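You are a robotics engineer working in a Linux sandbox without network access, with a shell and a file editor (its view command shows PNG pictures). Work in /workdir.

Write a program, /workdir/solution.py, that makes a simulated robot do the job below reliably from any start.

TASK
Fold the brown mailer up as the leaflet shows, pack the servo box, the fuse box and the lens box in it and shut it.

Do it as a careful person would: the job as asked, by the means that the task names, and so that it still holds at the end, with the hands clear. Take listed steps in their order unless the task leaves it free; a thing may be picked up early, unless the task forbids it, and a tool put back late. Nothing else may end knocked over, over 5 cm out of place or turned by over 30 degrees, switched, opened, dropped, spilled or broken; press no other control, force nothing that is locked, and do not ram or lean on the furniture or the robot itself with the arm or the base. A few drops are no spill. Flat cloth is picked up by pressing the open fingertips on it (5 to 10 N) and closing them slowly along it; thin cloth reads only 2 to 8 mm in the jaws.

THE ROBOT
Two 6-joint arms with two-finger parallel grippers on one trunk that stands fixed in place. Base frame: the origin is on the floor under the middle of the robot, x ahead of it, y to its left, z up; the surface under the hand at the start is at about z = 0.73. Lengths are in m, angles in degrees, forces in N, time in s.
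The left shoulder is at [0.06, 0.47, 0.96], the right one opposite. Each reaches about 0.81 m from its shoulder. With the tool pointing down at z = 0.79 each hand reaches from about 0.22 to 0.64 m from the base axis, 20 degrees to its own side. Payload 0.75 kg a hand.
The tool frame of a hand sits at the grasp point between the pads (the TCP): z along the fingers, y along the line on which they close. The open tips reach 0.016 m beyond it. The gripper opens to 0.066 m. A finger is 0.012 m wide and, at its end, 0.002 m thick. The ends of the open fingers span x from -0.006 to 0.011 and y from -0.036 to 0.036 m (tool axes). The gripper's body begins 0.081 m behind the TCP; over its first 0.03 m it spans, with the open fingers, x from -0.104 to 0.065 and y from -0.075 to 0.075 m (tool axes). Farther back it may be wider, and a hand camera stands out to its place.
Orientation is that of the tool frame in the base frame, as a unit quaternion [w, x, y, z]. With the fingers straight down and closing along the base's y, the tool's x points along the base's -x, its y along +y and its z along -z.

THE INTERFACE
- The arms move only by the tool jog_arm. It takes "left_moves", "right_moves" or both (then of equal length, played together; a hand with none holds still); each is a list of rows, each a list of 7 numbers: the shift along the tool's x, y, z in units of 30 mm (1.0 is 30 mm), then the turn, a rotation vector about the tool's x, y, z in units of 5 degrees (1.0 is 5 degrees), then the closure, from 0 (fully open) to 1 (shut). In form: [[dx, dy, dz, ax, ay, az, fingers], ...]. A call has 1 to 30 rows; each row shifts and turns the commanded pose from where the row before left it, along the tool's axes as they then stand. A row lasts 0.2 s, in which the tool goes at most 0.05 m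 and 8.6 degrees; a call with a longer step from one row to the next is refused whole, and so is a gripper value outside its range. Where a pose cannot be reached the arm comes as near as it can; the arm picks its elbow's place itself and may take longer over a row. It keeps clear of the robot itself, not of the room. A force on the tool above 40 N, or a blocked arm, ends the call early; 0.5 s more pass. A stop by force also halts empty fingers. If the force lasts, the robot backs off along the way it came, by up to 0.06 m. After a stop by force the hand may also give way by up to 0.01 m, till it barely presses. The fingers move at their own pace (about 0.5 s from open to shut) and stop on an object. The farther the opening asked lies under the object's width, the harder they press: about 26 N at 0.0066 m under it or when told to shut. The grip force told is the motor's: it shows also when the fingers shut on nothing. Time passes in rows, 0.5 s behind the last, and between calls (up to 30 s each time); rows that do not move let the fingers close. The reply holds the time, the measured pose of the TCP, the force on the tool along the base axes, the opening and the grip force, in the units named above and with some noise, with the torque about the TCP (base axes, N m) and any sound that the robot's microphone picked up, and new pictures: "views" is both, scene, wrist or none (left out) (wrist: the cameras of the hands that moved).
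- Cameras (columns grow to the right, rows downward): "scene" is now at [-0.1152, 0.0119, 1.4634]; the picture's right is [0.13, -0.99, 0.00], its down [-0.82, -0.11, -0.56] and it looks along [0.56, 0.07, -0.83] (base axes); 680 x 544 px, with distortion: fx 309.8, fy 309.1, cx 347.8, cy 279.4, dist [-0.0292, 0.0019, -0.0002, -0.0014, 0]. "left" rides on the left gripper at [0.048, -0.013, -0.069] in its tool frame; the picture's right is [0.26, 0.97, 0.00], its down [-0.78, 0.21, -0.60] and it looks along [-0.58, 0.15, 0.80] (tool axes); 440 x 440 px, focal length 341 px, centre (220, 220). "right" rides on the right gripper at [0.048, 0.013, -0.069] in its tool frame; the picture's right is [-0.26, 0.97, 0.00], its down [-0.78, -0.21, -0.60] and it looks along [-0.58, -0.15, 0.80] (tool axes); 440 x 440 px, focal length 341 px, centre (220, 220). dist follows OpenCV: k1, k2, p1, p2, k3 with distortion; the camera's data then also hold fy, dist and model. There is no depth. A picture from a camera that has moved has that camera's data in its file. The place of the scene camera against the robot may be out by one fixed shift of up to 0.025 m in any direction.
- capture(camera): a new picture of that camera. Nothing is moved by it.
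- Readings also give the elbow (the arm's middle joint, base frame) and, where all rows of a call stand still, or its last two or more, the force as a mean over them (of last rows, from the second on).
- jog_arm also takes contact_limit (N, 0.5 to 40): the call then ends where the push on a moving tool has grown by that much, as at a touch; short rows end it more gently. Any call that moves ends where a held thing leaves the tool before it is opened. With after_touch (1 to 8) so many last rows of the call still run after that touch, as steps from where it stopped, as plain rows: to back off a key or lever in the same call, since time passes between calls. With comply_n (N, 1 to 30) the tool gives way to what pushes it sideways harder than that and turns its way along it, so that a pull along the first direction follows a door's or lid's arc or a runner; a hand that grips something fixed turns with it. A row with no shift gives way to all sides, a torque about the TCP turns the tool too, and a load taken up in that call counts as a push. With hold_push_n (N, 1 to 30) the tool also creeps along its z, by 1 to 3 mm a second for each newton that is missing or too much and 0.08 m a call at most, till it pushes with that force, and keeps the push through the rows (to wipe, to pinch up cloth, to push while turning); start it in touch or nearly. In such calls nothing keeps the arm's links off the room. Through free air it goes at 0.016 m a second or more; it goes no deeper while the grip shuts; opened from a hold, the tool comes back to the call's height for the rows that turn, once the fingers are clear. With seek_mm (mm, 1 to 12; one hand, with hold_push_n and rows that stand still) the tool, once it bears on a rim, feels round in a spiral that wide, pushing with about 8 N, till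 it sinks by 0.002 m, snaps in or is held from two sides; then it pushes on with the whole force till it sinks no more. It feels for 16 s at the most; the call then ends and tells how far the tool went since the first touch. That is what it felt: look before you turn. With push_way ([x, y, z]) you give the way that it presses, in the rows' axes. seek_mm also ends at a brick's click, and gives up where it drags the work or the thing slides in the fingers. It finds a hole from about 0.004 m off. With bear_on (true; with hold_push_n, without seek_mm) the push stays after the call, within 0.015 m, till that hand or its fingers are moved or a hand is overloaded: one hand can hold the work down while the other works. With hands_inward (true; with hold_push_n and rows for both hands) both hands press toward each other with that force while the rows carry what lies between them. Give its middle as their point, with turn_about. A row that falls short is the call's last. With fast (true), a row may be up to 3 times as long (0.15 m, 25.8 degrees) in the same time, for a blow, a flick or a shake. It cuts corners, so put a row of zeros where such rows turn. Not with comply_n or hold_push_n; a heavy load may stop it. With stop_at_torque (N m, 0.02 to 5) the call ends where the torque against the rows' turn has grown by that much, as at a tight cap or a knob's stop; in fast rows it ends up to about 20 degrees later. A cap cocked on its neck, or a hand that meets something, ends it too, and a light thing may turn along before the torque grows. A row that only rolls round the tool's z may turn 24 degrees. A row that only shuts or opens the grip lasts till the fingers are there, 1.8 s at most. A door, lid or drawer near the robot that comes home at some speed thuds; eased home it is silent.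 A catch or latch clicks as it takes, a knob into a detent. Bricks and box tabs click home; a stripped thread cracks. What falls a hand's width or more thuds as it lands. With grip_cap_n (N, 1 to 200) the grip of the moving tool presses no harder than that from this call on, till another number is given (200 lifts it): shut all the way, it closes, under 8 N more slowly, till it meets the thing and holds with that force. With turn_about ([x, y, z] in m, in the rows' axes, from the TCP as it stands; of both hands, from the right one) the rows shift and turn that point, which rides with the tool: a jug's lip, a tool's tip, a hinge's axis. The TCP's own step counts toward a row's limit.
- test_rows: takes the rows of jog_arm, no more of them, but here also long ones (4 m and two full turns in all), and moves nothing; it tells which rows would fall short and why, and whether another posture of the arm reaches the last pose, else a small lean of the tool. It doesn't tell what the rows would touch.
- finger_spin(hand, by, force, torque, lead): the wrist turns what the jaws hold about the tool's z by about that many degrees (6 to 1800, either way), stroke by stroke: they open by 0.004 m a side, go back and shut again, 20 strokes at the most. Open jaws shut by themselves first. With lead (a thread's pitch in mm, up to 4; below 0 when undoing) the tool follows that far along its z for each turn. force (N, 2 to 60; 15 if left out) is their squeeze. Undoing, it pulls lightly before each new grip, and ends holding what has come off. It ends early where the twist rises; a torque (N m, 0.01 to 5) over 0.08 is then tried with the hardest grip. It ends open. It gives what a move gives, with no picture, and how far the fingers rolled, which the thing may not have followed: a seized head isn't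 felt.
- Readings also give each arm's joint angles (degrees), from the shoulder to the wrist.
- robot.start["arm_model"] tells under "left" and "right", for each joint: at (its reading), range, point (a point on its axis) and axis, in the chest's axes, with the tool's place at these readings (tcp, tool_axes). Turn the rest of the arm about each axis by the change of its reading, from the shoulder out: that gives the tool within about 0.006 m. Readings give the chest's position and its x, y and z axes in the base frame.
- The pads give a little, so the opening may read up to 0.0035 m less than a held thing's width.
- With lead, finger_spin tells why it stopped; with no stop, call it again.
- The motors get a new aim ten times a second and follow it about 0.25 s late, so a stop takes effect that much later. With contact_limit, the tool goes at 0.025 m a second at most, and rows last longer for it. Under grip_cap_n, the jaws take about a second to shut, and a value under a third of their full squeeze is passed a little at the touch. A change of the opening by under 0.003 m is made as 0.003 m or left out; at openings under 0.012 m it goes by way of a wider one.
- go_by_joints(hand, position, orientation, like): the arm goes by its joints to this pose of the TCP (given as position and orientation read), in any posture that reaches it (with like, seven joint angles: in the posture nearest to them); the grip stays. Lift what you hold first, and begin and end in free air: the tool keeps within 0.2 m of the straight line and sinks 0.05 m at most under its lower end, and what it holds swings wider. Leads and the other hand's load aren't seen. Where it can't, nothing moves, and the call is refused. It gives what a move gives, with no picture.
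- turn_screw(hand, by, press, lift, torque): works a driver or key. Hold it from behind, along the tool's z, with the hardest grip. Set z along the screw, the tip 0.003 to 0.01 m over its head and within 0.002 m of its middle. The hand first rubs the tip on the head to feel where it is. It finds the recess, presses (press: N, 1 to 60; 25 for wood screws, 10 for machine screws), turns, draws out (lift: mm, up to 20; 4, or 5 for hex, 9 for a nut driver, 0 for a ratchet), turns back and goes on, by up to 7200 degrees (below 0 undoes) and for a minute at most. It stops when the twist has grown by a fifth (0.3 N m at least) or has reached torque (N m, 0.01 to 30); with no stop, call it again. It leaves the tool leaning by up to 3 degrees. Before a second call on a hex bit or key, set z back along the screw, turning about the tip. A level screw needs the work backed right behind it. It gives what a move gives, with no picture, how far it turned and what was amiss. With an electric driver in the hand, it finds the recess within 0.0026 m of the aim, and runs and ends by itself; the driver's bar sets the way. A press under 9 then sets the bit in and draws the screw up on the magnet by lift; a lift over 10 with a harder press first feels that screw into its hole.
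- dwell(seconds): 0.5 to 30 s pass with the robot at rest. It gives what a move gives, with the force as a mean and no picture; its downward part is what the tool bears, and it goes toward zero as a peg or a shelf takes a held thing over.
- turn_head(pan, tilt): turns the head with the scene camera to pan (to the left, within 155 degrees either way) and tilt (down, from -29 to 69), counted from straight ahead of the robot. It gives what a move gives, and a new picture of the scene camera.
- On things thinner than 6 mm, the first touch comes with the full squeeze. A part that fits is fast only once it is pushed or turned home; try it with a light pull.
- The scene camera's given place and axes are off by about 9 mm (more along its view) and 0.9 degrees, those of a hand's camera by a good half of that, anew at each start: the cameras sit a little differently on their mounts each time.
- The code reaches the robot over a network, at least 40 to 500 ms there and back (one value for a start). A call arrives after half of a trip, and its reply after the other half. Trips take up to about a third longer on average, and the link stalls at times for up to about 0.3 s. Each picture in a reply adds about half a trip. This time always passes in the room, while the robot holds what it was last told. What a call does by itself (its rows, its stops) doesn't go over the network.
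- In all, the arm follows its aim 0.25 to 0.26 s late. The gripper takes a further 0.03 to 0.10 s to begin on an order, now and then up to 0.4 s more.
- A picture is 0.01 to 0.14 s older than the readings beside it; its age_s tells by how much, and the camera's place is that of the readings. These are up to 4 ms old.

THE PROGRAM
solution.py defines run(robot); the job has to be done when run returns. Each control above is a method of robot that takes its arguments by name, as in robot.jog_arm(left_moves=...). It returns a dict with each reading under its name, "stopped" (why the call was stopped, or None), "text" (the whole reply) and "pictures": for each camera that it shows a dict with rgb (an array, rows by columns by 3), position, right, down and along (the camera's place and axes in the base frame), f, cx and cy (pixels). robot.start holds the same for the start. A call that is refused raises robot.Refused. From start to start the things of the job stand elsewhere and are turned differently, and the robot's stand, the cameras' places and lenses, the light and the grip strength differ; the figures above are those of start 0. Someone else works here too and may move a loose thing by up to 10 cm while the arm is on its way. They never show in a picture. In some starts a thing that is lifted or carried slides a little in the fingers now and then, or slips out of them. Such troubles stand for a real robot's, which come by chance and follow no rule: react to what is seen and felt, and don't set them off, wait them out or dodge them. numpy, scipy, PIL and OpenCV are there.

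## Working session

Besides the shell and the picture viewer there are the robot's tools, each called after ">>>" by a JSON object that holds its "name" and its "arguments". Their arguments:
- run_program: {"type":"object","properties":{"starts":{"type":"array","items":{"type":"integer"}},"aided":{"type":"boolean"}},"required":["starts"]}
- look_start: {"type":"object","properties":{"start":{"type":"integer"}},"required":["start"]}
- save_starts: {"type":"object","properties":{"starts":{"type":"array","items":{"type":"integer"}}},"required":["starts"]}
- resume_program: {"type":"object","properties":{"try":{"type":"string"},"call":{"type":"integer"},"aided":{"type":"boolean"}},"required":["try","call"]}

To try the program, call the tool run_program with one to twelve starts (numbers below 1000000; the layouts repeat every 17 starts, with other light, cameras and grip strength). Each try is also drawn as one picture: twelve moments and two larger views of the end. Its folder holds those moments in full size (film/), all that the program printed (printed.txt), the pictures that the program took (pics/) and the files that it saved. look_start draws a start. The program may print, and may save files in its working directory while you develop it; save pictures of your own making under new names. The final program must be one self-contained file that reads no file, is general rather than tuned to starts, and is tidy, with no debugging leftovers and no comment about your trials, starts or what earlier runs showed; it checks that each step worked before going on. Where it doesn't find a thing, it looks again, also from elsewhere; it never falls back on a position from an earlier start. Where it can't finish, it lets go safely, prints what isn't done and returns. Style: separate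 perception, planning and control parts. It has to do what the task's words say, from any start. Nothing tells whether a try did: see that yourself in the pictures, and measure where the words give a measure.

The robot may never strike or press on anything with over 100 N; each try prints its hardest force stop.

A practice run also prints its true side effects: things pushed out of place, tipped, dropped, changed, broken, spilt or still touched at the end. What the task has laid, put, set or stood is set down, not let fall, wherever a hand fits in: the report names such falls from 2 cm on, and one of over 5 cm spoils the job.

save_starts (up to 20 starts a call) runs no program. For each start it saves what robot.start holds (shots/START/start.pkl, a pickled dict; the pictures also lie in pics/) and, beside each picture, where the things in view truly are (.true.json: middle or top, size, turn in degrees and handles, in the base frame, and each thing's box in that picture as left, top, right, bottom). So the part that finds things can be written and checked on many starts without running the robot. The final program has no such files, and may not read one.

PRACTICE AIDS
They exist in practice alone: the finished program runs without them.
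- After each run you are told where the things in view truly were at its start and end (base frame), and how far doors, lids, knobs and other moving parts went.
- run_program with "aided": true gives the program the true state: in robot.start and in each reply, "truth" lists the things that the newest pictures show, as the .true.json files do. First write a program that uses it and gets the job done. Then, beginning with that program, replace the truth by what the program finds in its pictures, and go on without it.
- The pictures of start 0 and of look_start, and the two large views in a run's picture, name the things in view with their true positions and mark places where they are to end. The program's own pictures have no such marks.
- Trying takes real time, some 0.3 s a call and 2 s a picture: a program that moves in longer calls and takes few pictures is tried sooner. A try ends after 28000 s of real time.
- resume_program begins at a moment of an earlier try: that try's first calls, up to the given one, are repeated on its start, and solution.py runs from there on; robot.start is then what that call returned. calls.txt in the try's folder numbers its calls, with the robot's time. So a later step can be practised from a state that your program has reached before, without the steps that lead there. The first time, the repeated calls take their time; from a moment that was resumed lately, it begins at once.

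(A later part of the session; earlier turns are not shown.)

```bash
cd /workdir; ls; ls src dev; wc -l src/*.py dev/*.py; ls tries 2>/dev/null | tail -5
```

```text
__pycache__
dev
pics
runs
shots
solution.py
src
start0
dev:
L
base.py
cal0.py
cal1.py
cal2.py
cal3.py
e1.py
e2.py
f1.py
ff.py
hook.py
kin.py
kin0.py
last.sh
lib.py
lib0.py
lib1.py
maps.py
mk.py
mk.sh
mont.py
opt.py
plot.py
stiff.py
x0.py
x1.py
x2.py
x3.py

src:
a_geom.py
b_model.py
c_belief.py
k_control.py
m_plan.py
  135 src/a_geom.py
   99 src/b_model.py
  262 src/c_belief.py
  166 src/k_control.py
   61 src/m_plan.py
   20 dev/base.py
   18 dev/cal0.py
   74 dev/cal1.py
   26 dev/cal2.py
   37 dev/cal3.py
   36 dev/e1.py
   25 dev/e2.py
   20 dev/f1.py
   23 dev/ff.py
   86 dev/hook.py
   18 dev/kin.py
   27 dev/kin0.py
   31 dev/lib.py
   86 dev/lib0.py
   45 dev/lib1.py
   16 dev/maps.py
   10 dev/mk.py
   13 dev/mont.py
   46 dev/opt.py
   13 dev/plot.py
   22 dev/stiff.py
  150 dev/x0.py
    4 dev/x1.py
   16 dev/x2.py
    7 dev/x3.py
 1592 total
```

```bash
cd /workdir; cat src/a_geom.py src/b_model.py
```

```text
from collections import namedtuple

import cv2
import numpy as np
from scipy.ndimage import map_coordinates
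from scipy.spatial import ConvexHull, cKDTree
from scipy.spatial.transform import Rotation

# ----------------------------------------------------------------------------
# Geometry and arm kinematics
# ----------------------------------------------------------------------------

MM = 0.001
TABLE = 0.73
X, Y, Z = np.eye(3)
DOWN = np.diag([-1.0, 1.0, -1.0])
SIDE = {"left": 1, "right": -1}
OTHER = {"left": "right", "right": "left"}


class Failure(Exception):
    """A step that cannot be completed."""


def vec(*values):
    return np.array(values, float)


def turn(axis, angle):
    """Rotation matrix about a unit axis (radians)."""
    k = np.array([[0, -axis[2], axis[1]], [axis[2], 0, -axis[0]], [-axis[1], axis[0], 0]])
    return np.eye(3) + np.sin(angle) * k + (1 - np.cos(angle)) * k @ k


def rot(axis, degrees):
    return turn(axis, np.radians(degrees))


def from_rotvec(v):
    angle = np.linalg.norm(v)
    return turn(v / angle, angle) if angle > 1e-12 else np.eye(3)


def to_rotvec(matrix):
    return Rotation.from_matrix(matrix).as_rotvec()


def wrap(angle, period=2 * np.pi):
    return (angle + period / 2) % period - period / 2


SHOULDER = {"left": vec(0.06, 0.47, 0.96), "right": vec(0.06, -0.47, 0.96)}
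UPPER_ARM, UPPER_ARM_SKEW = np.hypot(0.05955, 0.3), np.arctan2(0.05955, 0.3)
FOREARM, WRIST_TO_TCP = 0.3, 0.1997
FLANGE = np.array([[0, 0, 1.0], [0, 1, 0], [-1, 0, 0]])


def chain(hand, q):
    """Tool position, tool axes, and a point and the axis of each joint."""
    shoulder, waist = SHOULDER[hand], turn(Z, q[0])
    elbow = shoulder + waist @ turn(Y, q[1] + UPPER_ARM_SKEW) @ (UPPER_ARM * Z)
    forearm = waist @ turn(Y, q[1] + q[2] - np.pi / 2)
    wrist = elbow + FOREARM * forearm[:, 0]
    rolled = forearm @ turn(X, q[3])
    axes = rolled @ turn(Y, q[4]) @ turn(X, q[5]) @ FLANGE
    points = np.array([shoulder, shoulder, elbow, wrist, wrist, wrist])
    directions = np.array([Z, waist[:, 1], waist[:, 1], forearm[:, 0], rolled[:, 1], axes[:, 2]])
    return wrist + WRIST_TO_TCP * axes[:, 2], axes, points, directions


def inverse_kinematics(hand, position, axes, near):
    """The joint angles nearest to `near` that give this tool pose, or None."""
    d = position - WRIST_TO_TCP * axes[:, 2] - SHOULDER[hand]
    cosine = (d @ d - UPPER_ARM ** 2 - FOREARM ** 2) / (2 * UPPER_ARM * FOREARM)
    if abs(cosine) > 1:
        return None
    bend, waist = np.arccos(cosine), np.arctan2(d[1], d[0])
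    shoulder = (np.arctan2(np.hypot(d[0], d[1]), d[2]) - UPPER_ARM_SKEW
                - np.arctan2(FOREARM * np.sin(bend), UPPER_ARM + FOREARM * cosine))
    elbow = bend + UPPER_ARM_SKEW
    m = (turn(Z, waist) @ turn(Y, shoulder + elbow - np.pi / 2)).T @ axes @ FLANGE.T
    roll, pitch, spin = np.arctan2(m[1, 0], -m[2, 0]), np.arccos(np.clip(m[0, 0], -1, 1)), np.arctan2(m[0, 1], m[0, 2])
    options = [near + wrap(vec(waist, shoulder, elbow, *wrist) - near)
               for wrist in ((roll, pitch, spin), (roll + np.pi, -pitch, spin + np.pi))]
    return min(options, key=lambda q: np.abs(q - near).sum())


def upright_joints(hand, position, axes):
    """The joint angles for a tool pose with the wrist bent the usual way and not wound up, or None."""
    q = inverse_kinematics(hand, position, axes, vec(0, 0, 1.5, 0, 1, 0))
    return q if q is None or q[4] > 0 else wrap(q * (1, 1, 1, 1, -1, 1) + (0, 0, 0, np.pi, 0, np.pi))


def read_pose(reply, hand):
    w, x, y, z = reply[hand + "_orientation"]
    return vec(*reply[hand + "_position"]), Rotation.from_quat([x, y, z, w]).as_matrix()


def read_joints(reply, hand):
    """Joint angles as the motors read them, refined by the finer reading of the tool's pose."""
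    j, s = np.radians(reply[hand + "_joint angles"]), -SIDE[hand]
    coarse = vec(s * j[0], j[1], j[3], s * j[4], j[5], s * j[6])
    fine = inverse_kinematics(hand, *read_pose(reply, hand), coarse)
    return coarse if fine is None else fine


def box_corners(low, high):
    return np.array([(x, y, z) for x in (low[0], high[0]) for y in (low[1], high[1]) for z in (low[2], high[2])]) * MM


def surface_points(corners, spacing):
    """Points spread over the convex hull of some corners."""
    points = []
    for a, b, c in corners[ConvexHull(corners).simplices]:
        n = int(np.ceil(max(np.linalg.norm(d) for d in (b - a, c - a, c - b)) / spacing))
        points += [a + (b - a) * i / n + (c - a) * j / n for i in range(n + 1) for j in range(n + 1 - i)]
    points = np.vstack([corners, points])
    return points[np.union1d(np.unique(np.round(points / spacing), axis=0, return_index=True)[1], range(len(corners)))]


# The hand, as convex solids in the tool frame. A finger's y counts from the inner face of its tip.
TIP = vec(1.5, 0, 17) * MM
FULL_OPENING = 0.066
FINGER = np.vstack([box_corners((x0, y0, z), (x1, y1, z))[::2] for z, x0, x1, y0, y1 in (
    (17, -4, 7.5, 0, 1.5), (-33, -19, 23, 5, 25), (-52, -26, 32, 7, 28), (-72, -17, 20, 8, 28))])
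HAND_BODY = [box_corners((-20, -75, -95), (22, 75, -71)), box_corners((-42, -22, -130), (32, 22, -92)),
             box_corners((-36, -36, -215), (36, 36, -130)), box_corners((-104, -24, -134), (-42, 24, -92)),
             box_corners((43, -25, -89), (65, 25, -68))]
FINGER_POINTS = surface_points(FINGER, 3 * MM)
BODY_POINTS = np.vstack([surface_points(part, 8 * MM) for part in HAND_BODY])


def both_fingers(points, opening):
    return [(points + Y * opening / 2) * (1, s, 1) for s in (1, -1)]


# ----------------------------------------------------------------------------
# The mailer: a tree of rigid panels. Its frame stands on the table under the
# middle of the floor, with u toward the lid, v to the left and z up.
# ----------------------------------------------------------------------------

CARD = 3 * MM


class Panel:
    """One panel as it lies in the flat blank; a positive fold lifts it off the table."""

    def __init__(self, parent, hinge, outward, outline):
        self.parent = parent
        self.hinge = vec(hinge[0] * MM, hinge[1] * MM, CARD / 2)
        self.outward = vec(*outward, 0)
        self.axis = np.cross(self.outward, Z)
        self.outline = np.array([(u * MM, v * MM, CARD / 2) for u, v in outline])


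def mirrored(half):
    return half + [(u, -v) for u, v in reversed(half)]


def make_panels():
    panels = {
        "floor": Panel(None, (0, 0), (1, 0), mirrored([(-56.5, 93), (56.5, 93)])),
        "front": Panel("floor", (-56.5, 0), (-1, 0),
                       mirrored([(-106, 4), (-110, 9.5), (-115.7, 11.5), (-115.7, 89.7), (-56.5, 89.7)])),
        "back": Panel("floor", (56.5, 0), (1, 0), mirrored([(56.5, 89.7), (115.8, 89.7)])),
        "lid": Panel("back", (115.8, 0), (1, 0), mirrored([(115.8, 82), (225.5, 82)])),
        "tuck": Panel("lid", (225.5, 0), (1, 0),
                      mirrored([(225.5, 78), (260.3, 78), (269, 74.7), (275.3, 68.7), (279.3, 60)])),
    }
    ear = [(60.4, 89.7), (60.4, 137), (64.5, 141.5), (98.6, 141.5), (112.3, 116.6), (114.6, 89.7)]
    wing = [(118.8, 82), (121.7, 95), (128.3, 104.8), (137.6, 114), (147.9, 122), (165.5, 132.4),
            (202.4, 132.4), (220.3, 82)]
    inner = [(-54, 159), (-51.3, 216), (-41, 216), (-39, 219), (-20, 219), (-18, 216)]
    inner += [(-u, v) for u, v in reversed(inner)]
    for side, s in SIDE.items():
        for name, parent, v, outline in (
                ("front ear", "front", 89.7, [(-u, v) for u, v in ear]),
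                ("back ear", "back", 89.7, ear),
                ("wing", "lid", 82, wing),
                ("outer", "floor", 93, [(-58, 93), (-58, 152.3), (58, 152.3), (58, 93)]),
                ("top", side + " outer", 152.3, [(-54.3, 152.3), (-54, 159), (54, 159), (54.3, 152.3)]),
                ("inner", side + " top", 159, inner)):
            panels[f"{side} {name}"] = Panel(parent, (0, s * v), (0, s), [(a, s * b) for a, b in outline])
    return panels


PANELS = make_panels()
HINGES = list(PANELS)[1:]


def lineage(name):
    """The hinges between the floor and this panel."""
    return [] if name == "floor" else lineage(PANELS[name].parent) + [name]


def panel_frames(origin, axes, folds):
    """For each panel the rotation and shift that take its flat coordinates to the base frame."""
    frames = {"floor": (axes, origin)}
    for name in HINGES:
        panel = PANELS[name]
        rotation, shift = frames[panel.parent]
        folded = rotation @ turn(panel.axis, folds[name])
        frames[name] = folded, shift + (rotation - folded) @ panel.hinge
    return frames


def inside_outline(outline, points):
    """Which points lie within a polygon (first two coordinates)."""
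    a, b = outline[:, None, :2], np.roll(outline, -1, 0)[:, None, :2]
    u, v = points[..., 0], points[..., 1]
    crosses = (a[..., 1] > v) != (b[..., 1] > v)
    along = (v - a[..., 1]) / np.where(crosses, b[..., 1] - a[..., 1], 1)
    return (crosses & (u < a[..., 0] + along * (b[..., 0] - a[..., 0]))).sum(0) % 2 == 1


def rim_samples(spacing=4 * MM):
    """Points along the cut edges: panel, flat place, outward normal, and free room beyond."""
    samples = []
    for name, panel in PANELS.items():
        for a, b in zip(panel.outline, np.roll(panel.outline, -1, 0)):
            length = np.linalg.norm(b - a)
            if length < 6 * MM:
                continue
            normal = np.cross((b - a) / length, Z)
            if inside_outline(panel.outline, ((a + b) / 2 + 0.3 * MM * normal)[None])[0]:
                normal = -normal
            count = int(length / spacing)
            samples += [(name, a + (b - a) * (k + 1) / (count + 1), normal) for k in range(count)]
    names, points, normals = (np.array(column) for column in zip(*samples))
    covered = [np.any([inside_outline(p.outline, points + reach * normals) for p in PANELS.values()], 0)
               for reach in (0.5 * MM, 4 * MM)]
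    keep = ~covered[0]
    return names[keep], points[keep], normals[keep], ~covered[1][keep]
```

```bash
cd /workdir; cat src/k_control.py src/m_plan.py
```

```text
# ----------------------------------------------------------------------------
# Control
# ----------------------------------------------------------------------------

Pose = namedtuple("Pose", "position axes grip")
SAG_PER_METRE = np.radians([0, 2.65, 1.3, 5.5, 5.5, 0])
UNLOADED_PLAY = np.radians([0.3, 0.22, 0.29, 0.22, 0.13, 0.34])
JOINT_STIFFNESS = vec(55, 265, 227, 37, 37, 10)


def at_tip(point, axes, grip=1.0, finger=0):
    """The pose that puts a fingertip at a point; finger is +1 or -1 along the tool's y, 0 for between."""
    return Pose(point - axes @ (TIP + Y * finger * FULL_OPENING / 2 * (1 - grip)), axes, grip)


def shifted(pose, by):
    return pose._replace(position=pose.position + by)


def blend(a, b, share):
    swing = from_rotvec(share * to_rotvec(a.axes.T @ b.axes))
    return Pose(a.position + share * (b.position - a.position), a.axes @ swing, b.grip)


def steps_between(a, b, step, step_angle):
    angle = np.degrees(np.linalg.norm(to_rotvec(a.axes.T @ b.axes)))
    return max(1, int(np.ceil(max(np.linalg.norm(b.position - a.position) / step, angle / step_angle) - 1e-6)))


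def subdivide(paths, step, step_angle):
    """The paths of one or two hands, cut together into short steps; their first poses are left out."""
    length = max(len(path) for path in paths.values())
    paths = {hand: path + path[-1:] * (length - len(path)) for hand, path in paths.items()}
    fine = {hand: [] for hand in paths}
    for k in range(1, length):
        count = max(steps_between(path[k - 1], path[k], step, step_angle) for path in paths.values())
        for hand, path in paths.items():
            fine[hand] += [blend(path[k - 1], path[k], (i + 1) / count) for i in range(count)]
    return fine


def jog_row(a, b):
    shift = a.axes.T @ (b.position - a.position) / 0.03
    swing = np.degrees(to_rotvec(a.axes.T @ b.axes)) / 5
    return [float(value) for value in (*shift, *swing, b.grip)]


class Arm:
    """What an arm was last told: the true pose wanted, and the command that makes up for its errors.

    `push` is the force that the hand is to exert at `pusher`, a point in the tool's frame.
    """

    def __init__(self, hand, goal, command, joints):
        self.hand, self.goal, self.command, self.joints = hand, goal, command, joints
        self.slack, self.push, self.pusher = np.zeros(6), np.zeros(3), TIP

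    def command_for(self, pose, zeros):
        true = inverse_kinematics(self.hand, pose.position, pose.axes, self.joints + zeros)
        if true is None:
            raise Failure(f"the {self.hand} arm cannot reach {np.round(pose.position, 3)}")
        tool, axes, pivots, directions = chain(self.hand, true)
        sag = SAG_PER_METRE * (directions * np.cross(tool - 0.12 * axes[:, 2] - pivots, -Z)).sum(1)
        torques = (directions * np.cross(tool + axes @ self.pusher - pivots, self.push)).sum(1)
        joints = true - zeros + torques / JOINT_STIFFNESS
        play = UNLOADED_PLAY + 0.42 * np.abs(sag)
        self.slack = np.clip(self.slack + 6 * (joints - self.joints), -play, play)
        self.joints, self.goal = joints, pose
        return Pose(*chain(self.hand, joints + self.slack - sag)[:2], pose.grip)


class Rig:
    """Moves the hands in true coordinates, with the calibration held in the belief."""

    def __init__(self, robot):
        self.robot, self.reply, self.belief, self.arms = robot, robot.start, Belief(), {}
        for hand in SIDE:
            self.resync(hand, 0.0)

    def call(self, name, **arguments):
        reply = getattr(self.robot, name)(**arguments)
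        self.reply = {**self.reply, "pictures": {}, **reply}
        return self.reply

    def resync(self, hand, grip, command=None):
        """Takes the arm's command to be its measured pose, as it is after a stop."""
        command = command or Pose(*read_pose(self.reply, hand), grip)
        self.arms[hand] = Arm(hand, self.pose(hand, grip), command, read_joints(self.reply, hand))

    def pose(self, hand, grip=None):
        tool = self.belief.arm(hand, read_joints(self.reply, hand))[:2]
        return Pose(*tool, self.arms[hand].goal.grip if grip is None else grip)

    def goal(self, hand):
        return self.arms[hand].goal

    def opening(self, hand):
        return self.reply[hand + "_gripper_width"]

    def tip(self, hand, finger=0):
        position, axes, _ = self.pose(hand)
        return position + axes @ (TIP + Y * finger * self.opening(hand) / 2)

    def force(self, hand):
        return vec(*self.reply[hand + "_contact_force"])

    def lag(self, hand):
        return self.pose(hand).position - self.goal(hand).position

    def jump(self, hand, pose):
        """Goes by the joints to a pose in free air; the command is then known exactly."""
        x, y, z, w = Rotation.from_matrix(pose.axes).as_quat()
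        self.call("go_by_joints", hand=hand, position=[float(c) for c in pose.position],
                  orientation=[float(c) for c in (w, x, y, z)])
        grip = self.goal(hand).grip
        self.resync(hand, grip, pose._replace(grip=grip))

    def move(self, paths, step=0.03, step_angle=6.5, hold=0, **options):
        """Moves one or both hands along straight lines through poses."""
        wanted = subdivide({h: [self.goal(h)] + list(path) for h, path in paths.items()}, step, step_angle)
        commands = {h: [self.arms[h].command] + [self.arms[h].command_for(p, self.belief.x[ZEROS[h]]) for p in path]
                    for h, path in wanted.items()}
        commands = {h: [self.arms[h].command] + path + path[-1:] * hold
                    for h, path in subdivide(commands, 0.048, 8.4).items()}
        for first in range(0, len(commands[next(iter(paths))]) - 1, 30):
            parts = {hand: path[first:first + 31] for hand, path in commands.items()}
            reply = self.call("jog_arm", **{hand + "_moves": [jog_row(a, b) for a, b in zip(part, part[1:])]
                                            for hand, part in parts.items()}, **options)
            for hand, part in parts.items():
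                self.arms[hand].command = part[-1]
            if reply["stopped"] or "short" in reply["text"]:
                for hand, part in parts.items():
                    self.resync(hand, part[-1].grip)
                raise Failure(f"a move was cut short: {reply['stopped'] or 'out of reach'}")

    def swing(self, hand, pose):
        """The poses on the way to a pose when all joints turn evenly."""
        start, end = (upright_joints(hand, p.position, p.axes) for p in (self.goal(hand), pose))
        if start is None or end is None:
            raise Failure(f"the {hand} arm cannot reach {np.round(pose.position, 3)}")
        shares = np.linspace(0, 1, 2 + int(np.degrees(np.abs(end - start).max()) / 6))[1:]
        return [Pose(*chain(hand, start + share * (end - start))[:2], pose.grip) for share in shares]

    def go(self, hand, *poses, **options):
        return self.move({hand: poses}, **options)

    def shift(self, hand, by, **options):
        return self.go(hand, shifted(self.goal(hand), by), **options)

    def grip(self, hand, grip, hold=2, **options):
        return self.go(hand, self.goal(hand)._replace(grip=grip), hold=hold, **options)

    def press(self, hands, force, finger=0):
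        """Makes hands push down with a force at their fingertips; 0 lets go."""
        for hand in hands:
            self.arms[hand].pusher = TIP + Y * finger * self.opening(hand) / 2
        start = {hand: self.arms[hand].push for hand in hands}
        for share in (0.4, 1.0) if force else (1.0,):
            for hand in hands:
                self.arms[hand].push = start[hand] + share * (-Z * force - start[hand])
            self.move({hand: [self.goal(hand)] for hand in hands})

    def view(self, camera):
        return View(camera, self.call("capture", camera=camera))


# ----------------------------------------------------------------------------
# Planning
# ----------------------------------------------------------------------------

def attitude(hand, lean, pitch=0, spin=0):
    """Tool axes in the mailer's frame, from fingers down and closing along v.

    The hand leans toward its own side and pitches toward the lid; a spin of 90 degrees
    turns its camera toward its own side.
    """
    s = SIDE[hand]
    return rot(Y, pitch) @ rot(X, -s * lean) @ rot(Z, -s * spin) @ DOWN


def finger_cloud(pose, finger=0):
    plus, minus = both_fingers(FINGER_POINTS, FULL_OPENING * (1 - pose.grip))
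    return pose.position + {1: plus, -1: minus, 0: np.vstack([plus, minus])}[finger] @ pose.axes.T


def body_cloud(pose):
    return pose.position + BODY_POINTS @ pose.axes.T


def distance_map(outline):
    """Distance (m) from an outline on a millimetre grid, with the grid's corner."""
    corner = outline[:, :2].min(0) - 40 * MM
    cells = (outline[:, 1::-1] - corner[::-1]) / MM
    outside = np.ones(tuple(np.ceil(cells.max(0)[::-1]).astype(int) + 41), np.uint8)
    cv2.fillPoly(outside, [np.round(cells).astype(np.int32)], 0)
    return cv2.distanceTransform(outside, cv2.DIST_L2, 5) * MM, corner


PANEL_DISTANCE = {name: distance_map(panel.outline) for name, panel in PANELS.items()}


def beside_panel(name, flat):
    """How far points in flat coordinates lie beside a panel's outline (40 mm at most)."""
    distance, corner = PANEL_DISTANCE[name]
    cells = np.clip(np.round((flat[:, :2] - corner) / MM).astype(int), 0, np.array(distance.shape) - 1)
    return distance[cells[:, 0], cells[:, 1]]


def panel_gap(frames, name, points):
    flat = (points - frames[name][1]) @ frames[name][0]
    return np.hypot(beside_panel(name, flat), flat[:, 2] - CARD / 2).min() - CARD / 2


def pushing_pose(belief, hinge, angle, spot, axes, grip=1.0, finger=0, panel=None, folds=None):
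    """The pose whose fingers hold a hinge at an angle by bearing on a panel's outer face.

    The fingertip is near `spot` (flat u, v in mm); where the finger's flank would meet the panel first,
    the hand stands back by that much.
    """
    panel = panel or hinge
    rotation, shift = belief.frames({**(folds or {}), hinge: angle})[panel]
    pose = at_tip(rotation @ vec(*spot, 0) * MM + shift, axes, grip, finger)
    flat = (finger_cloud(pose, finger) - shift) @ rotation
    intrusion = flat[beside_panel(panel, flat) < 1.5 * MM, 2].max(initial=0)
    return pose._replace(position=pose.position - intrusion * rotation[:, 2])
```

```bash
cd /workdir; cat dev/x0.py dev/x3.py dev/hook.py dev/mk.py dev/L
```

```text
def look_pose(hand, target, distance, axes, grip=0.0):
    s = SIDE[hand]
    return Pose(target - axes @ (vec(0.048, -s * 0.013, -0.069) + distance * vec(-0.58, s * 0.15, 0.80)), axes, grip)
def home(hand): return Pose(vec(0.33, SIDE[hand] * 0.30, 0.96), DOWN, 0.0)
def calibrate(rig):
    for h in SIDE: rig.jump(h, home(h))
    v = rig.view('scene'); b = rig.belief
    p, s = match_blank(b, v, np.radians(np.arange(-180, 180, 3)))
    b.reset(POSE, p, (0.05, 0.05, 0.3)); b, n = fit_blank(b, v)
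    t = cheat(rig); H = np.eye(55)[:3]; K = b.cov @ H.T @ np.linalg.inv(H @ b.cov @ H.T + np.diag([0.0004, 0.0004, 0.004]) ** 2)
    b.x += K @ (t - b.x[:3]); b.cov = b.cov - K @ H @ b.cov; rig.belief = b
    for h, s in SIDE.items():
        for lean, pitch, spin, aim, dist in ((15, 20, 0, (120, 30), 0.3), (35, 0, -20, (130, 60), 0.2), (5, 0, 40, (40, 70), 0.26), (0, 0, 90, (60, 40), 0.3), (5, -15, 150, (30, 100), 0.24), (0, -20, 100, (140, 90), 0.18)):
            rig.go(h, look_pose(h, rig.belief.point(aim[0], s * aim[1], 0), dist, attitude(h, lean, pitch, spin)), hold=1)
            v = rig.view(h); b = rig.belief
            p, sc = match_blank(b, v, b.x[2] + np.radians(np.arange(-12, 13, 3)))
            b2, n = fit_blank(b, v, p if b.spread(ZEROS[h]).max() > 0.015 else None)
            if n > 60: rig.belief = b2
        rig.go(h, home(h))
def T(t): Dev.tag = t
def look(rig): rig.view('scene'); sync(rig)
def ready(rig, hand, axes, grip):
    return Pose(rig.belief.point(-10, SIDE[hand] * 230, 190), axes, grip)
def above(pose, back=0.06): return shifted(pose, -back * pose.axes[:, 2] + Z * 0.02)
def approach(rig, hand, pose, back=0.06, direct=False):
    rig.go(hand, *([] if direct else rig.swing(hand, ready(rig, hand, pose.axes, pose.grip))), above(pose, back), pose)
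def retire(rig, hand, back=0.06, far=True):
    rig.arms[hand].push = np.zeros(3); pose = rig.goal(hand)
    rig.go(hand, shifted(pose, Z * 0.008), above(pose, back), *([ready(rig, hand, pose.axes, pose.grip)] if far else []))
def anchor(rig, hand, u, v, lean, pitch, spin, force=12):
    b = rig.belief; T('anchor'); Dev.finger[hand] = 0
    approach(rig, hand, at_tip(b.point(u, SIDE[hand] * v, 12), b.axes @ attitude(hand, lean, pitch, spin)))
    rig.shift(hand, -Z * 8 * MM, step=0.004); rig.press([hand], force); sync(rig)
def slide(rig, ends):
    rig.move({h: [p] for h, p in ends.items()}, step=0.008)
    for _ in range(2):
        rig.move({h: [shifted(rig.goal(h), (ends[h].position - rig.pose(h).position) * (1, 1, 0))] for h in ends}, step=0.004)
def drag(rig, x, y, yaw=0):
    b = rig.belief; T('drag')
    for h, s in SIDE.items(): approach(rig, h, at_tip(b.point(86, s * 70, 12), attitude(h, 30, 5, 0)))
    rig.move({h: [shifted(rig.goal(h), -Z * 8 * MM)] for h in SIDE}, step=0.004); rig.press(list(SIDE), 4)
    start = b.x[:3].copy(); end = vec(x, y, np.radians(yaw)); ends = {}
    for h, s in SIDE.items():
        at = lambda p: vec(*p[:2], 0) + turn(Z, p[2]) @ vec(86, s * 70, 0) * MM
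        ends[h] = shifted(rig.goal(h), at(end) - at(start))
    slide(rig, ends)
    for h in SIDE: rig.arms[h].push = np.zeros(3)
    rig.move({h: [shifted(rig.pose(h), Z * 0.01), above(rig.goal(h)), ready(rig, h, rig.goal(h).axes, 1.0)] for h in SIDE})
    look(rig)
def swung(pose, pivot, axis, angle):
    R = rot(axis, angle); return Pose(pivot + R @ (pose.position - pivot), R @ pose.axes, pose.grip)
def hinge_axes(out, flip, roll, tilt):
    y = out * flip
    return rot(np.cross(out, Z), roll) @ rot(y, tilt) @ np.array([np.cross(y, -Z), y, -Z]).T
def nip(rig, hand, panel, spot, flip, tilt, rolls, force=15, cap=6, gap=4, direct=False, stay=False, cap2=6):
    b = rig.belief; out = b.axes @ PANELS[panel].outward; arm = rig.arms[hand]
    Dev.finger[hand] = -flip; T('nip')
    inner = b.point(*spot, 3.3 + 5.75 * abs(np.sin(np.radians(tilt)))) - (66 - gap) * MM * out
    def pose(roll, width=FULL_OPENING, grip=None):
        p = at_tip(inner + Z * 2.5 * MM * np.sin(np.radians(roll)), hinge_axes(out, flip, roll, tilt), 1 - width / FULL_OPENING, -flip)
        return p if grip is None else p._replace(grip=grip)
    approach(rig, hand, shifted(pose(-2.7), Z * 8 * MM), direct=direct)
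    rig.go(hand, shifted(pose(-2.7), -rig.lag(hand) * (1, 1, 0)), step=0.004)
    for k, roll in enumerate(rolls):
        rig.press([hand], force, -flip); T('shut')
        if k == 0: rig.go(hand, pose(-2.7, (66 - gap - 3) * MM), hold=1, grip_cap_n=200)
        rig.grip(hand, 1.0, hold=3, grip_cap_n=cap)
        for to in (4, roll / 2, roll, roll - 22):
            w = rig.opening(hand); arm.pusher = TIP - Y * flip * w / 2
            if to == roll - 22: arm.push = arm.push * 0.7
            T(f'roll{to:.0f}'); rig.go(hand, pose(to, w, 1.0), step_angle=3.5, grip_cap_n=cap if to == roll - 22 else cap2)
        arm.push = -Z * 4
        T('open'); rig.go(hand, pose(to), *([pose(-2.7)] if k + 1 < len(rolls) or stay else []), step_angle=4, grip_cap_n=200)
def path(rig, hand, poses, tags=None, **kw):
    for k, p in enumerate(poses):
        if tags: T(tags[k])
        rig.go(hand, *p, **kw)
def wide_anchor(rig, hand, force=20, lean=32):
    b = rig.belief; s = SIDE[hand]; T('wide'); Dev.finger[hand] = 0
    approach(rig, hand, at_tip(b.point(0, s * 153, 14), b.axes @ attitude(hand, lean, 0, -90), 0.0))
    rig.shift(hand, -Z * 8 * MM, step=0.004); rig.press([hand], force); sync(rig)
def raise_back(rig, top=102):
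    b = rig.belief; T('under'); Dev.finger['right'] = -1
    axes = b.axes @ attitude('right', 52, 0, 0); along = axes[:, 2]
    approach(rig, 'right', at_tip(b.point(184, -145, 4.5), axes, 0.0, -1))
    def hold(a, grip):
        y = np.cross(along, b.axes @ rot(-Y, a) @ X); y *= -1 / np.linalg.norm(y)
        w = np.degrees(np.arctan(np.tan(np.radians(36)) * np.cos(np.radians(a))))
        return at_tip(b.point(184, -110, 1.5, 'right wing', {'back': a, 'right wing': w}), np.array([np.cross(y, along), y, along]).T, grip, -1)
    rig.go('right', at_tip(b.point(184, -112, 4.5), axes, 0.0, -1), hold(0, 0.0), step=0.006)
    T('pinch'); rig.go('right', *[hold(0, g) for g in np.linspace(0.1, 0.9, 9)])
    rig.go('right', hold(0, 1.0), hold=3, grip_cap_n=14)
    for angles in (np.linspace(8, top, 12), np.linspace(top - 10, top - 42, 4)):
        T(f'back{angles[-1]:.0f}'); rig.go('right', *[hold(a, 1.0) for a in angles], step=0.012)
    T('off'); rig.grip('right', 0.6, grip_cap_n=200); rig.shift('right', -0.05 * along); look(rig)
def push(rig, hand, hinge, top, spot, att, panel=None, gap=0.012, direct=False, stay=False, folds=None, moment=0.0, grip=1.0, finger=0, wait=0):
    """att: function angle -> (lean, pitch, spin)"""
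    b = rig.belief; rest = b.fold(hinge); Dev.finger[hand] = finger; T('push'); arm = rig.arms[hand]
    def pose(a): return pushing_pose(b, hinge, a, spot, b.axes @ attitude(hand, *att(a)), grip, finger, panel, folds)
    def normal(a): return b.frames({**(folds or {}), hinge: a})[panel or hinge][0][:, 2]
    radius = abs((vec(*spot, 0) * MM - PANELS[hinge].hinge) @ PANELS[hinge].outward)
    approach(rig, hand, shifted(pose(rest), -gap * normal(rest)), direct=direct)
    angles = np.linspace(rest, top, 2 + int((top - rest) / 7))
    for part in (angles[:len(angles) // 2], angles[len(angles) // 2:]):
        arm.push = normal(part[-1]) * moment / radius
        T(f'push{part[-1]:.0f}'); rig.go(hand, *[pose(a) for a in part], step=0.012 * min(1, radius / 0.1))
    for k in range(int(np.ceil(wait / 30))): rig.call('dwell', seconds=wait / np.ceil(wait / 30))
    arm.push = np.zeros(3); end = max(rest, 0.55 * top - 15)
    T('back'); rig.go(hand, *[pose(a) for a in np.linspace(top, end, 6)], shifted(pose(end), -gap * normal(end)), step=0.015)
    if not stay: retire(rig, hand)
    look(rig)
def tow(rig, hand, x, y, yaw=0):
    b = rig.belief; T('tow'); rig.press([hand], 9); start = rig.pose(hand)
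    R = rot(Z, yaw) @ b.axes.T; way = vec(x, y, TABLE) - b.origin; goal = rig.goal(hand)
    end = Pose(vec(x, y, TABLE) + R @ (start.position - b.origin), R @ goal.axes, goal.grip); end.position[2] = goal.position[2]
    rig.arms[hand].push = rig.arms[hand].push + 2.7 * way / np.linalg.norm(way)
    slide(rig, {hand: end})
    rig.arms[hand].push = -Z * 9; rig.go(hand, end); rig.press([hand], 20); look(rig)
def curl(rig, hand, v, tilt):
    b = rig.belief; a0 = b.fold('front'); arm = rig.arms[hand]; inward = b.axes @ X
    axes = hinge_axes(-inward, 1, 0, tilt); lift = Z * 5.75 * MM * abs(np.sin(np.radians(tilt)))
    Dev.finger[hand] = 1; h0 = 59 * np.sin(np.radians(a0)) - 4
    def pose(a, back=0):
        h = np.interp(a, (55, 90), (h0, 21)); grip = np.interp(a, (a0, 80), (0, 0.67))
        if a < 84: point = b.point(-115.7, v, 0, 'front', {'front': a}) - Z * h * MM + inward * 0.1 * h * MM
        else: point = b.point(-115.7 + h, v, 0, 'front', {'front': a})
        return shifted(at_tip(point, axes, grip, 1), lift - back * MM * inward)
    T('touch'); arm.push = np.zeros(3); rig.go(hand, pose(a0, 4), grip_cap_n=200)
    arm.pusher = TIP + Y * 0.02; arm.push = 3 * inward; rig.go(hand, pose(a0), hold=1)
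    for part in ((a0 + 5, a0 + 10, a0 + 15), (50, 57, 64), (72, 80, 90), (97, 104, 111), (118, 125, 132, 139)):
        arm.push = 4 * inward if part[-1] <= 90 else b.frames({'front': part[-1]})['front'][0][:, 2] * 0.2 / 0.04
        T(f'over{part[-1]:.0f}'); rig.go(hand, *[pose(a) for a in part], step=0.005)
    rig.call('dwell', seconds=10); arm.push = np.zeros(3)
    T('off'); rig.go(hand, *[pose(a) for a in (125, 110, 95, 80)], pose(80, 10), step=0.008)
def ears(rig, hand, top=150):
    s = SIDE[hand]
    push(rig, hand, hand + ' back ear', top, (82, s * 125), lambda a: vec(43, -10, 75) + vec(9, -4, -13) * min(1, a / 138), moment=0.07, wait=10)
    push(rig, hand, hand + ' front ear', top, (-82, s * 125), lambda a: (35, 5, 70), moment=0.07, wait=10)
def side_wall(rig, hand, stop=99):
    b = rig.belief; s = SIDE[hand]; i0 = b.fold(hand + ' inner'); Dev.finger[hand] = -s; arm = rig.arms[hand]
    keys = np.array([(0, i0, 42, 0, 0), (45, 48, 40, 0, 0), (80, 70, 30, -3, 0), (90, 80, 22, -8, 55), (90, 100, 14, -12, 58), (90, 135, 6, -18, 40), (90, 165, 0, -20, 22)], float)
    def pose(t):
        al, be, lean, pitch, w = [np.interp(t, range(len(keys)), c) for c in keys.T]
        inner = max(i0, be - 90); f = {hand + ' outer': al, hand + ' top': be - inner}
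        return pushing_pose(b, hand + ' inner', inner, (0, s * 194), b.axes @ attitude(hand, lean, pitch, 0), 1 - w / 66, -s, folds=f)
    first = pose(0); first = shifted(first, Z * max(0, TABLE + 0.004 - finger_cloud(first)[:, 2].min()))
    T('wall'); approach(rig, hand, shifted(first, b.axes @ Y * s * 0.015))
    for t in np.arange(0.5, min(stop, len(keys) - 1) + 0.01, 0.5):
        T(f'wall{t}'); rig.go(hand, *[pose(x) for x in (t - 0.375, t - 0.25, t - 0.125, t)], step=0.008)
        if t == 3: T('free'); retire(rig, OTHER[hand]); sync(rig)
def main(rig, extra):
    side_wall(rig, 'right'); checkpoint(rig, 'S1'); sync(rig)
    T('pinch'); rig.go('right', at_tip(rig.belief.point(0, -89.7, 30), rig.goal('right').axes, 0.75)); rig.grip('right', 1.0, hold=3); rig.call('dwell', seconds=5)
    checkpoint(rig, 'S2')
    for tgt, att in (((0, -85, 30), (45, 0, 0)), ((0, -85, 30), (30, -10, 180))):
        try: rig.go('left', *rig.swing('left', look_pose('left', rig.belief.point(*tgt), 0.27, attitude('left', *att)))); rig.view('left')
        except Failure as e: print(e)

import pickle, base64, zlib, time as _time
np.set_printoptions(precision=1, suppress=True, linewidth=200)
LOG = open('log.txt', 'w')
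_print = print
def print(*a):
    LOG.write(' '.join(str(x) for x in a) + '\n'); LOG.flush()
def fmt(v, n=0): return ','.join(f'{x:.{n}f}' for x in v)
TRUE_NAME = {'front': 'front wall', 'back': 'back wall', 'lid': 'lid', 'tuck': 'tuck flap'}
for _s in SIDE:
    TRUE_NAME.update({_s + ' front ear': _s + ' front ear', _s + ' back ear': _s + ' back ear', _s + ' wing': _s + ' lid wing',
                      _s + ' outer': _s + ' outer wall', _s + ' top': _s + ' wall top', _s + ' inner': _s + ' inner wall'})
def short(n): return ''.join(w[0] for w in n.split())
class Dev:
    calls = 0; truth = {}; seen = set(); log = []; verbose = True; finger = {}; tag = ''
def absorb(r):
    Dev.seen = set()
    for t in r.get('truth', []):
        n = t['name'].replace('brown mailer ', ''); Dev.truth[n] = t; Dev.seen.add(n)
def true_folds(seen=False): return {n: Dev.truth[t]['now'] for n, t in TRUE_NAME.items() if t in Dev.truth and (not seen or t in Dev.seen)}
def true_text():
    m = Dev.truth.get('brown mailer')
    if not m: return ''
    return f"M{fmt(1000*vec(*m['centre']))},{m['yaw']+90:.0f},t{m['tilt']:.0f} " + ' '.join(f"{short(n)}={a:.0f}" for n, a in true_folds(True).items() if abs(a) > 0.9)
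_call = Rig.call
def call(self, name, **kw):
    r = _call(self, name, **kw); Dev.calls += 1; absorb(r)
    hands = [h for h in SIDE if h + '_moves' in kw]
    Dev.log.append(dict(n=Dev.calls, name=name, reply={k: v for k, v in r.items() if k not in ('truth',)}, truth=dict(Dev.truth), seen=set(Dev.seen), x=self.belief.x.copy(), cov=self.belief.cov.copy() if name == 'capture' else None,
                        arms={h: (self.arms[h].joints.copy(), self.arms[h].slack.copy(), self.arms[h].push.copy()) for h in hands}, tag=Dev.tag))
    extra = [l[:110] for l in r['text'].split('\n') if not l.startswith(('time', 'left_', 'right_', 'chest', 'head pan', 'left joints allow', 'right joints allow')) and 'stops so far' not in l]
    if name == 'capture': extra = [kw['camera']]
    out = f"#{Dev.calls} {Dev.tag}"
    for h in hands:
        out += f" {h[0]}:{fmt(1000*self.belief.axes.T@(self.tip(h,Dev.finger.get(h,0))-self.belief.origin))} e{fmt(1000*self.lag(h))} F{fmt(r[h+'_contact_force'])} w{1000*self.opening(h):.1f}/{r[h+'_finger_force']:.0f}"
    if Dev.verbose or (extra and name != 'capture'): print(out, true_text(), *extra)
    return r
Rig.call = call
def cheat(rig, pose=True):
    b = rig.belief
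    for n, a in true_folds().items(): b.reset(FOLD[n], np.radians(a), 1e-4)
    if pose:
        m = Dev.truth['brown mailer']; src = [vec(0, 0)]; dst = [vec(*m['centre'][:2])]
        fr = panel_frames(np.zeros(3), np.eye(3), {n: b.x[k] for n, k in FOLD.items()})
        piv = {'front': (-56.5, 0), 'back': (56.5, 0), 'left outer': (0, 93), 'right outer': (0, -93)}
        for n, p in piv.items():
            if TRUE_NAME[n] in Dev.seen: src.append(vec(*p) * MM); dst.append(vec(*Dev.truth[TRUE_NAME[n]]['pivot'][:2]))
        src, dst = np.array(src), np.array(dst); a, c = src - src.mean(0), dst - dst.mean(0); y0 = np.radians(m['yaw'] + 90)
        yaw = np.arctan2((a[:, 0] * c[:, 1] - a[:, 1] * c[:, 0]).sum() + 0.004 * np.sin(y0), (a * c).sum() + 0.004 * np.cos(y0))
        return vec(*(dst.mean(0) - turn(Z, yaw)[:2, :2] @ src.mean(0)), yaw)
def sync(rig):
    rig.belief.reset(POSE, cheat(rig), (0.5 * MM, 0.5 * MM, 0.005))
def checkpoint(rig, name, extra=None):
    arms = {h: dict(a.__dict__, goal=tuple(a.goal), command=tuple(a.command)) for h, a in rig.arms.items()}
    pickle.dump(dict(calls=Dev.calls, truth=Dev.truth, x=rig.belief.x, cov=rig.belief.cov, arms=arms, extra=extra), open(f'state_{name}.pkl', 'wb'))
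    print(f'== {name} at call {Dev.calls}', true_text())
def begin(robot):
    rig = Rig(robot); extra = None
    if STATE:
        s = pickle.loads(zlib.decompress(base64.b64decode(STATE)))
        Dev.calls, Dev.truth, rig.belief.x, rig.belief.cov, extra = s['calls'], s['truth'], s['x'], s['cov'], s['extra']
        for h, a in s['arms'].items(): rig.arms[h].__dict__.update(a, goal=Pose(*a['goal']), command=Pose(*a['command']))
    absorb(robot.start)
    return rig, extra
def run(robot):
    rig, extra = begin(robot)
    try: main(rig, extra)
    except Exception:
        import traceback; print(traceback.format_exc()); _print('FAILED')
    pickle.dump(Dev.log, open('log.pkl', 'wb'))
_move = Rig.move
def move(self, paths, *a, **kw):
    if self.belief.spread(POSE)[0] < 0.02:
        fr = self.belief.frames(); up = [n for n in PANELS if fr[n][0][2, 2] < 0.95]; low = {}
        fine = subdivide({h: [self.goal(h)] + list(p) for h, p in paths.items()}, 0.02, 10)
        for h, path in fine.items():
            o = OTHER[h]; tree = cKDTree(body_cloud(fine[o][-1] if o in fine else self.goal(o)))
            for p in path:
                B = body_cloud(p); g = {short(n): panel_gap(fr, n, B) for n in up}
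                g['table'] = B[:, 2].min() - TABLE; g['hand'] = tree.query(B[::3], distance_upper_bound=0.03)[0].min()
                g['plate'] = np.hypot(np.maximum(B[:, 0] - 0.18, 0), np.maximum(B[:, 2] - 0.83, 0)).min()
                for k, v in g.items(): low[h[0] + ':' + k] = min(low.get(h[0] + ':' + k, 1), v)
        bad = [f'{k}={1000*v:.0f}' for k, v in low.items() if v < 0.006]
        if bad: print('   near', *bad)
    return _move(self, paths, *a, **kw)
Rig.move = move
#!/usr/bin/env python3
"""mk.py experiment.py [run stage]: src + hook + experiment -> solution.py"""
import sys,glob,zlib,base64,pickle,py_compile
src=''.join(open(f).read() for f in sorted(glob.glob('/workdir/src/[a-y]_*.py')))
state=''
if len(sys.argv)>2:
    d=sorted(glob.glob('/workdir/runs/'+sys.argv[2]+'*'))[0]; raw=open(f'{d}/state_{sys.argv[3]}.pkl','rb').read(); state=base64.b64encode(zlib.compress(raw)).decode()
    print('resume',d.split('/')[-1],'call',pickle.loads(raw)['calls'])
open('/workdir/solution.py','w').write(src+f'\nSTATE="{state}"\n'+open('/workdir/dev/hook.py').read()+''.join(open('/workdir/dev/'+f).read() for f in sys.argv[1].split(',')))
py_compile.compile('/workdir/solution.py',doraise=True)
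#!/bin/bash
# L [from [to]]: log of the newest run
d=$(ls -dt /workdir/runs/* | head -1); echo $d
awk -v a=${1:-0} -v b=${2:-99999} '/^#/{n=substr($1,2)+0} n>=a && n<=b' $d/log.txt | sed -E "s/ M([0-9]+,-?[0-9]+),73[12],/ M\1,/; s/,t0//" | sed -E "s/ (lfe|l|rw)=-?[015]\b//g" | cut -c1-${3:-220}
```

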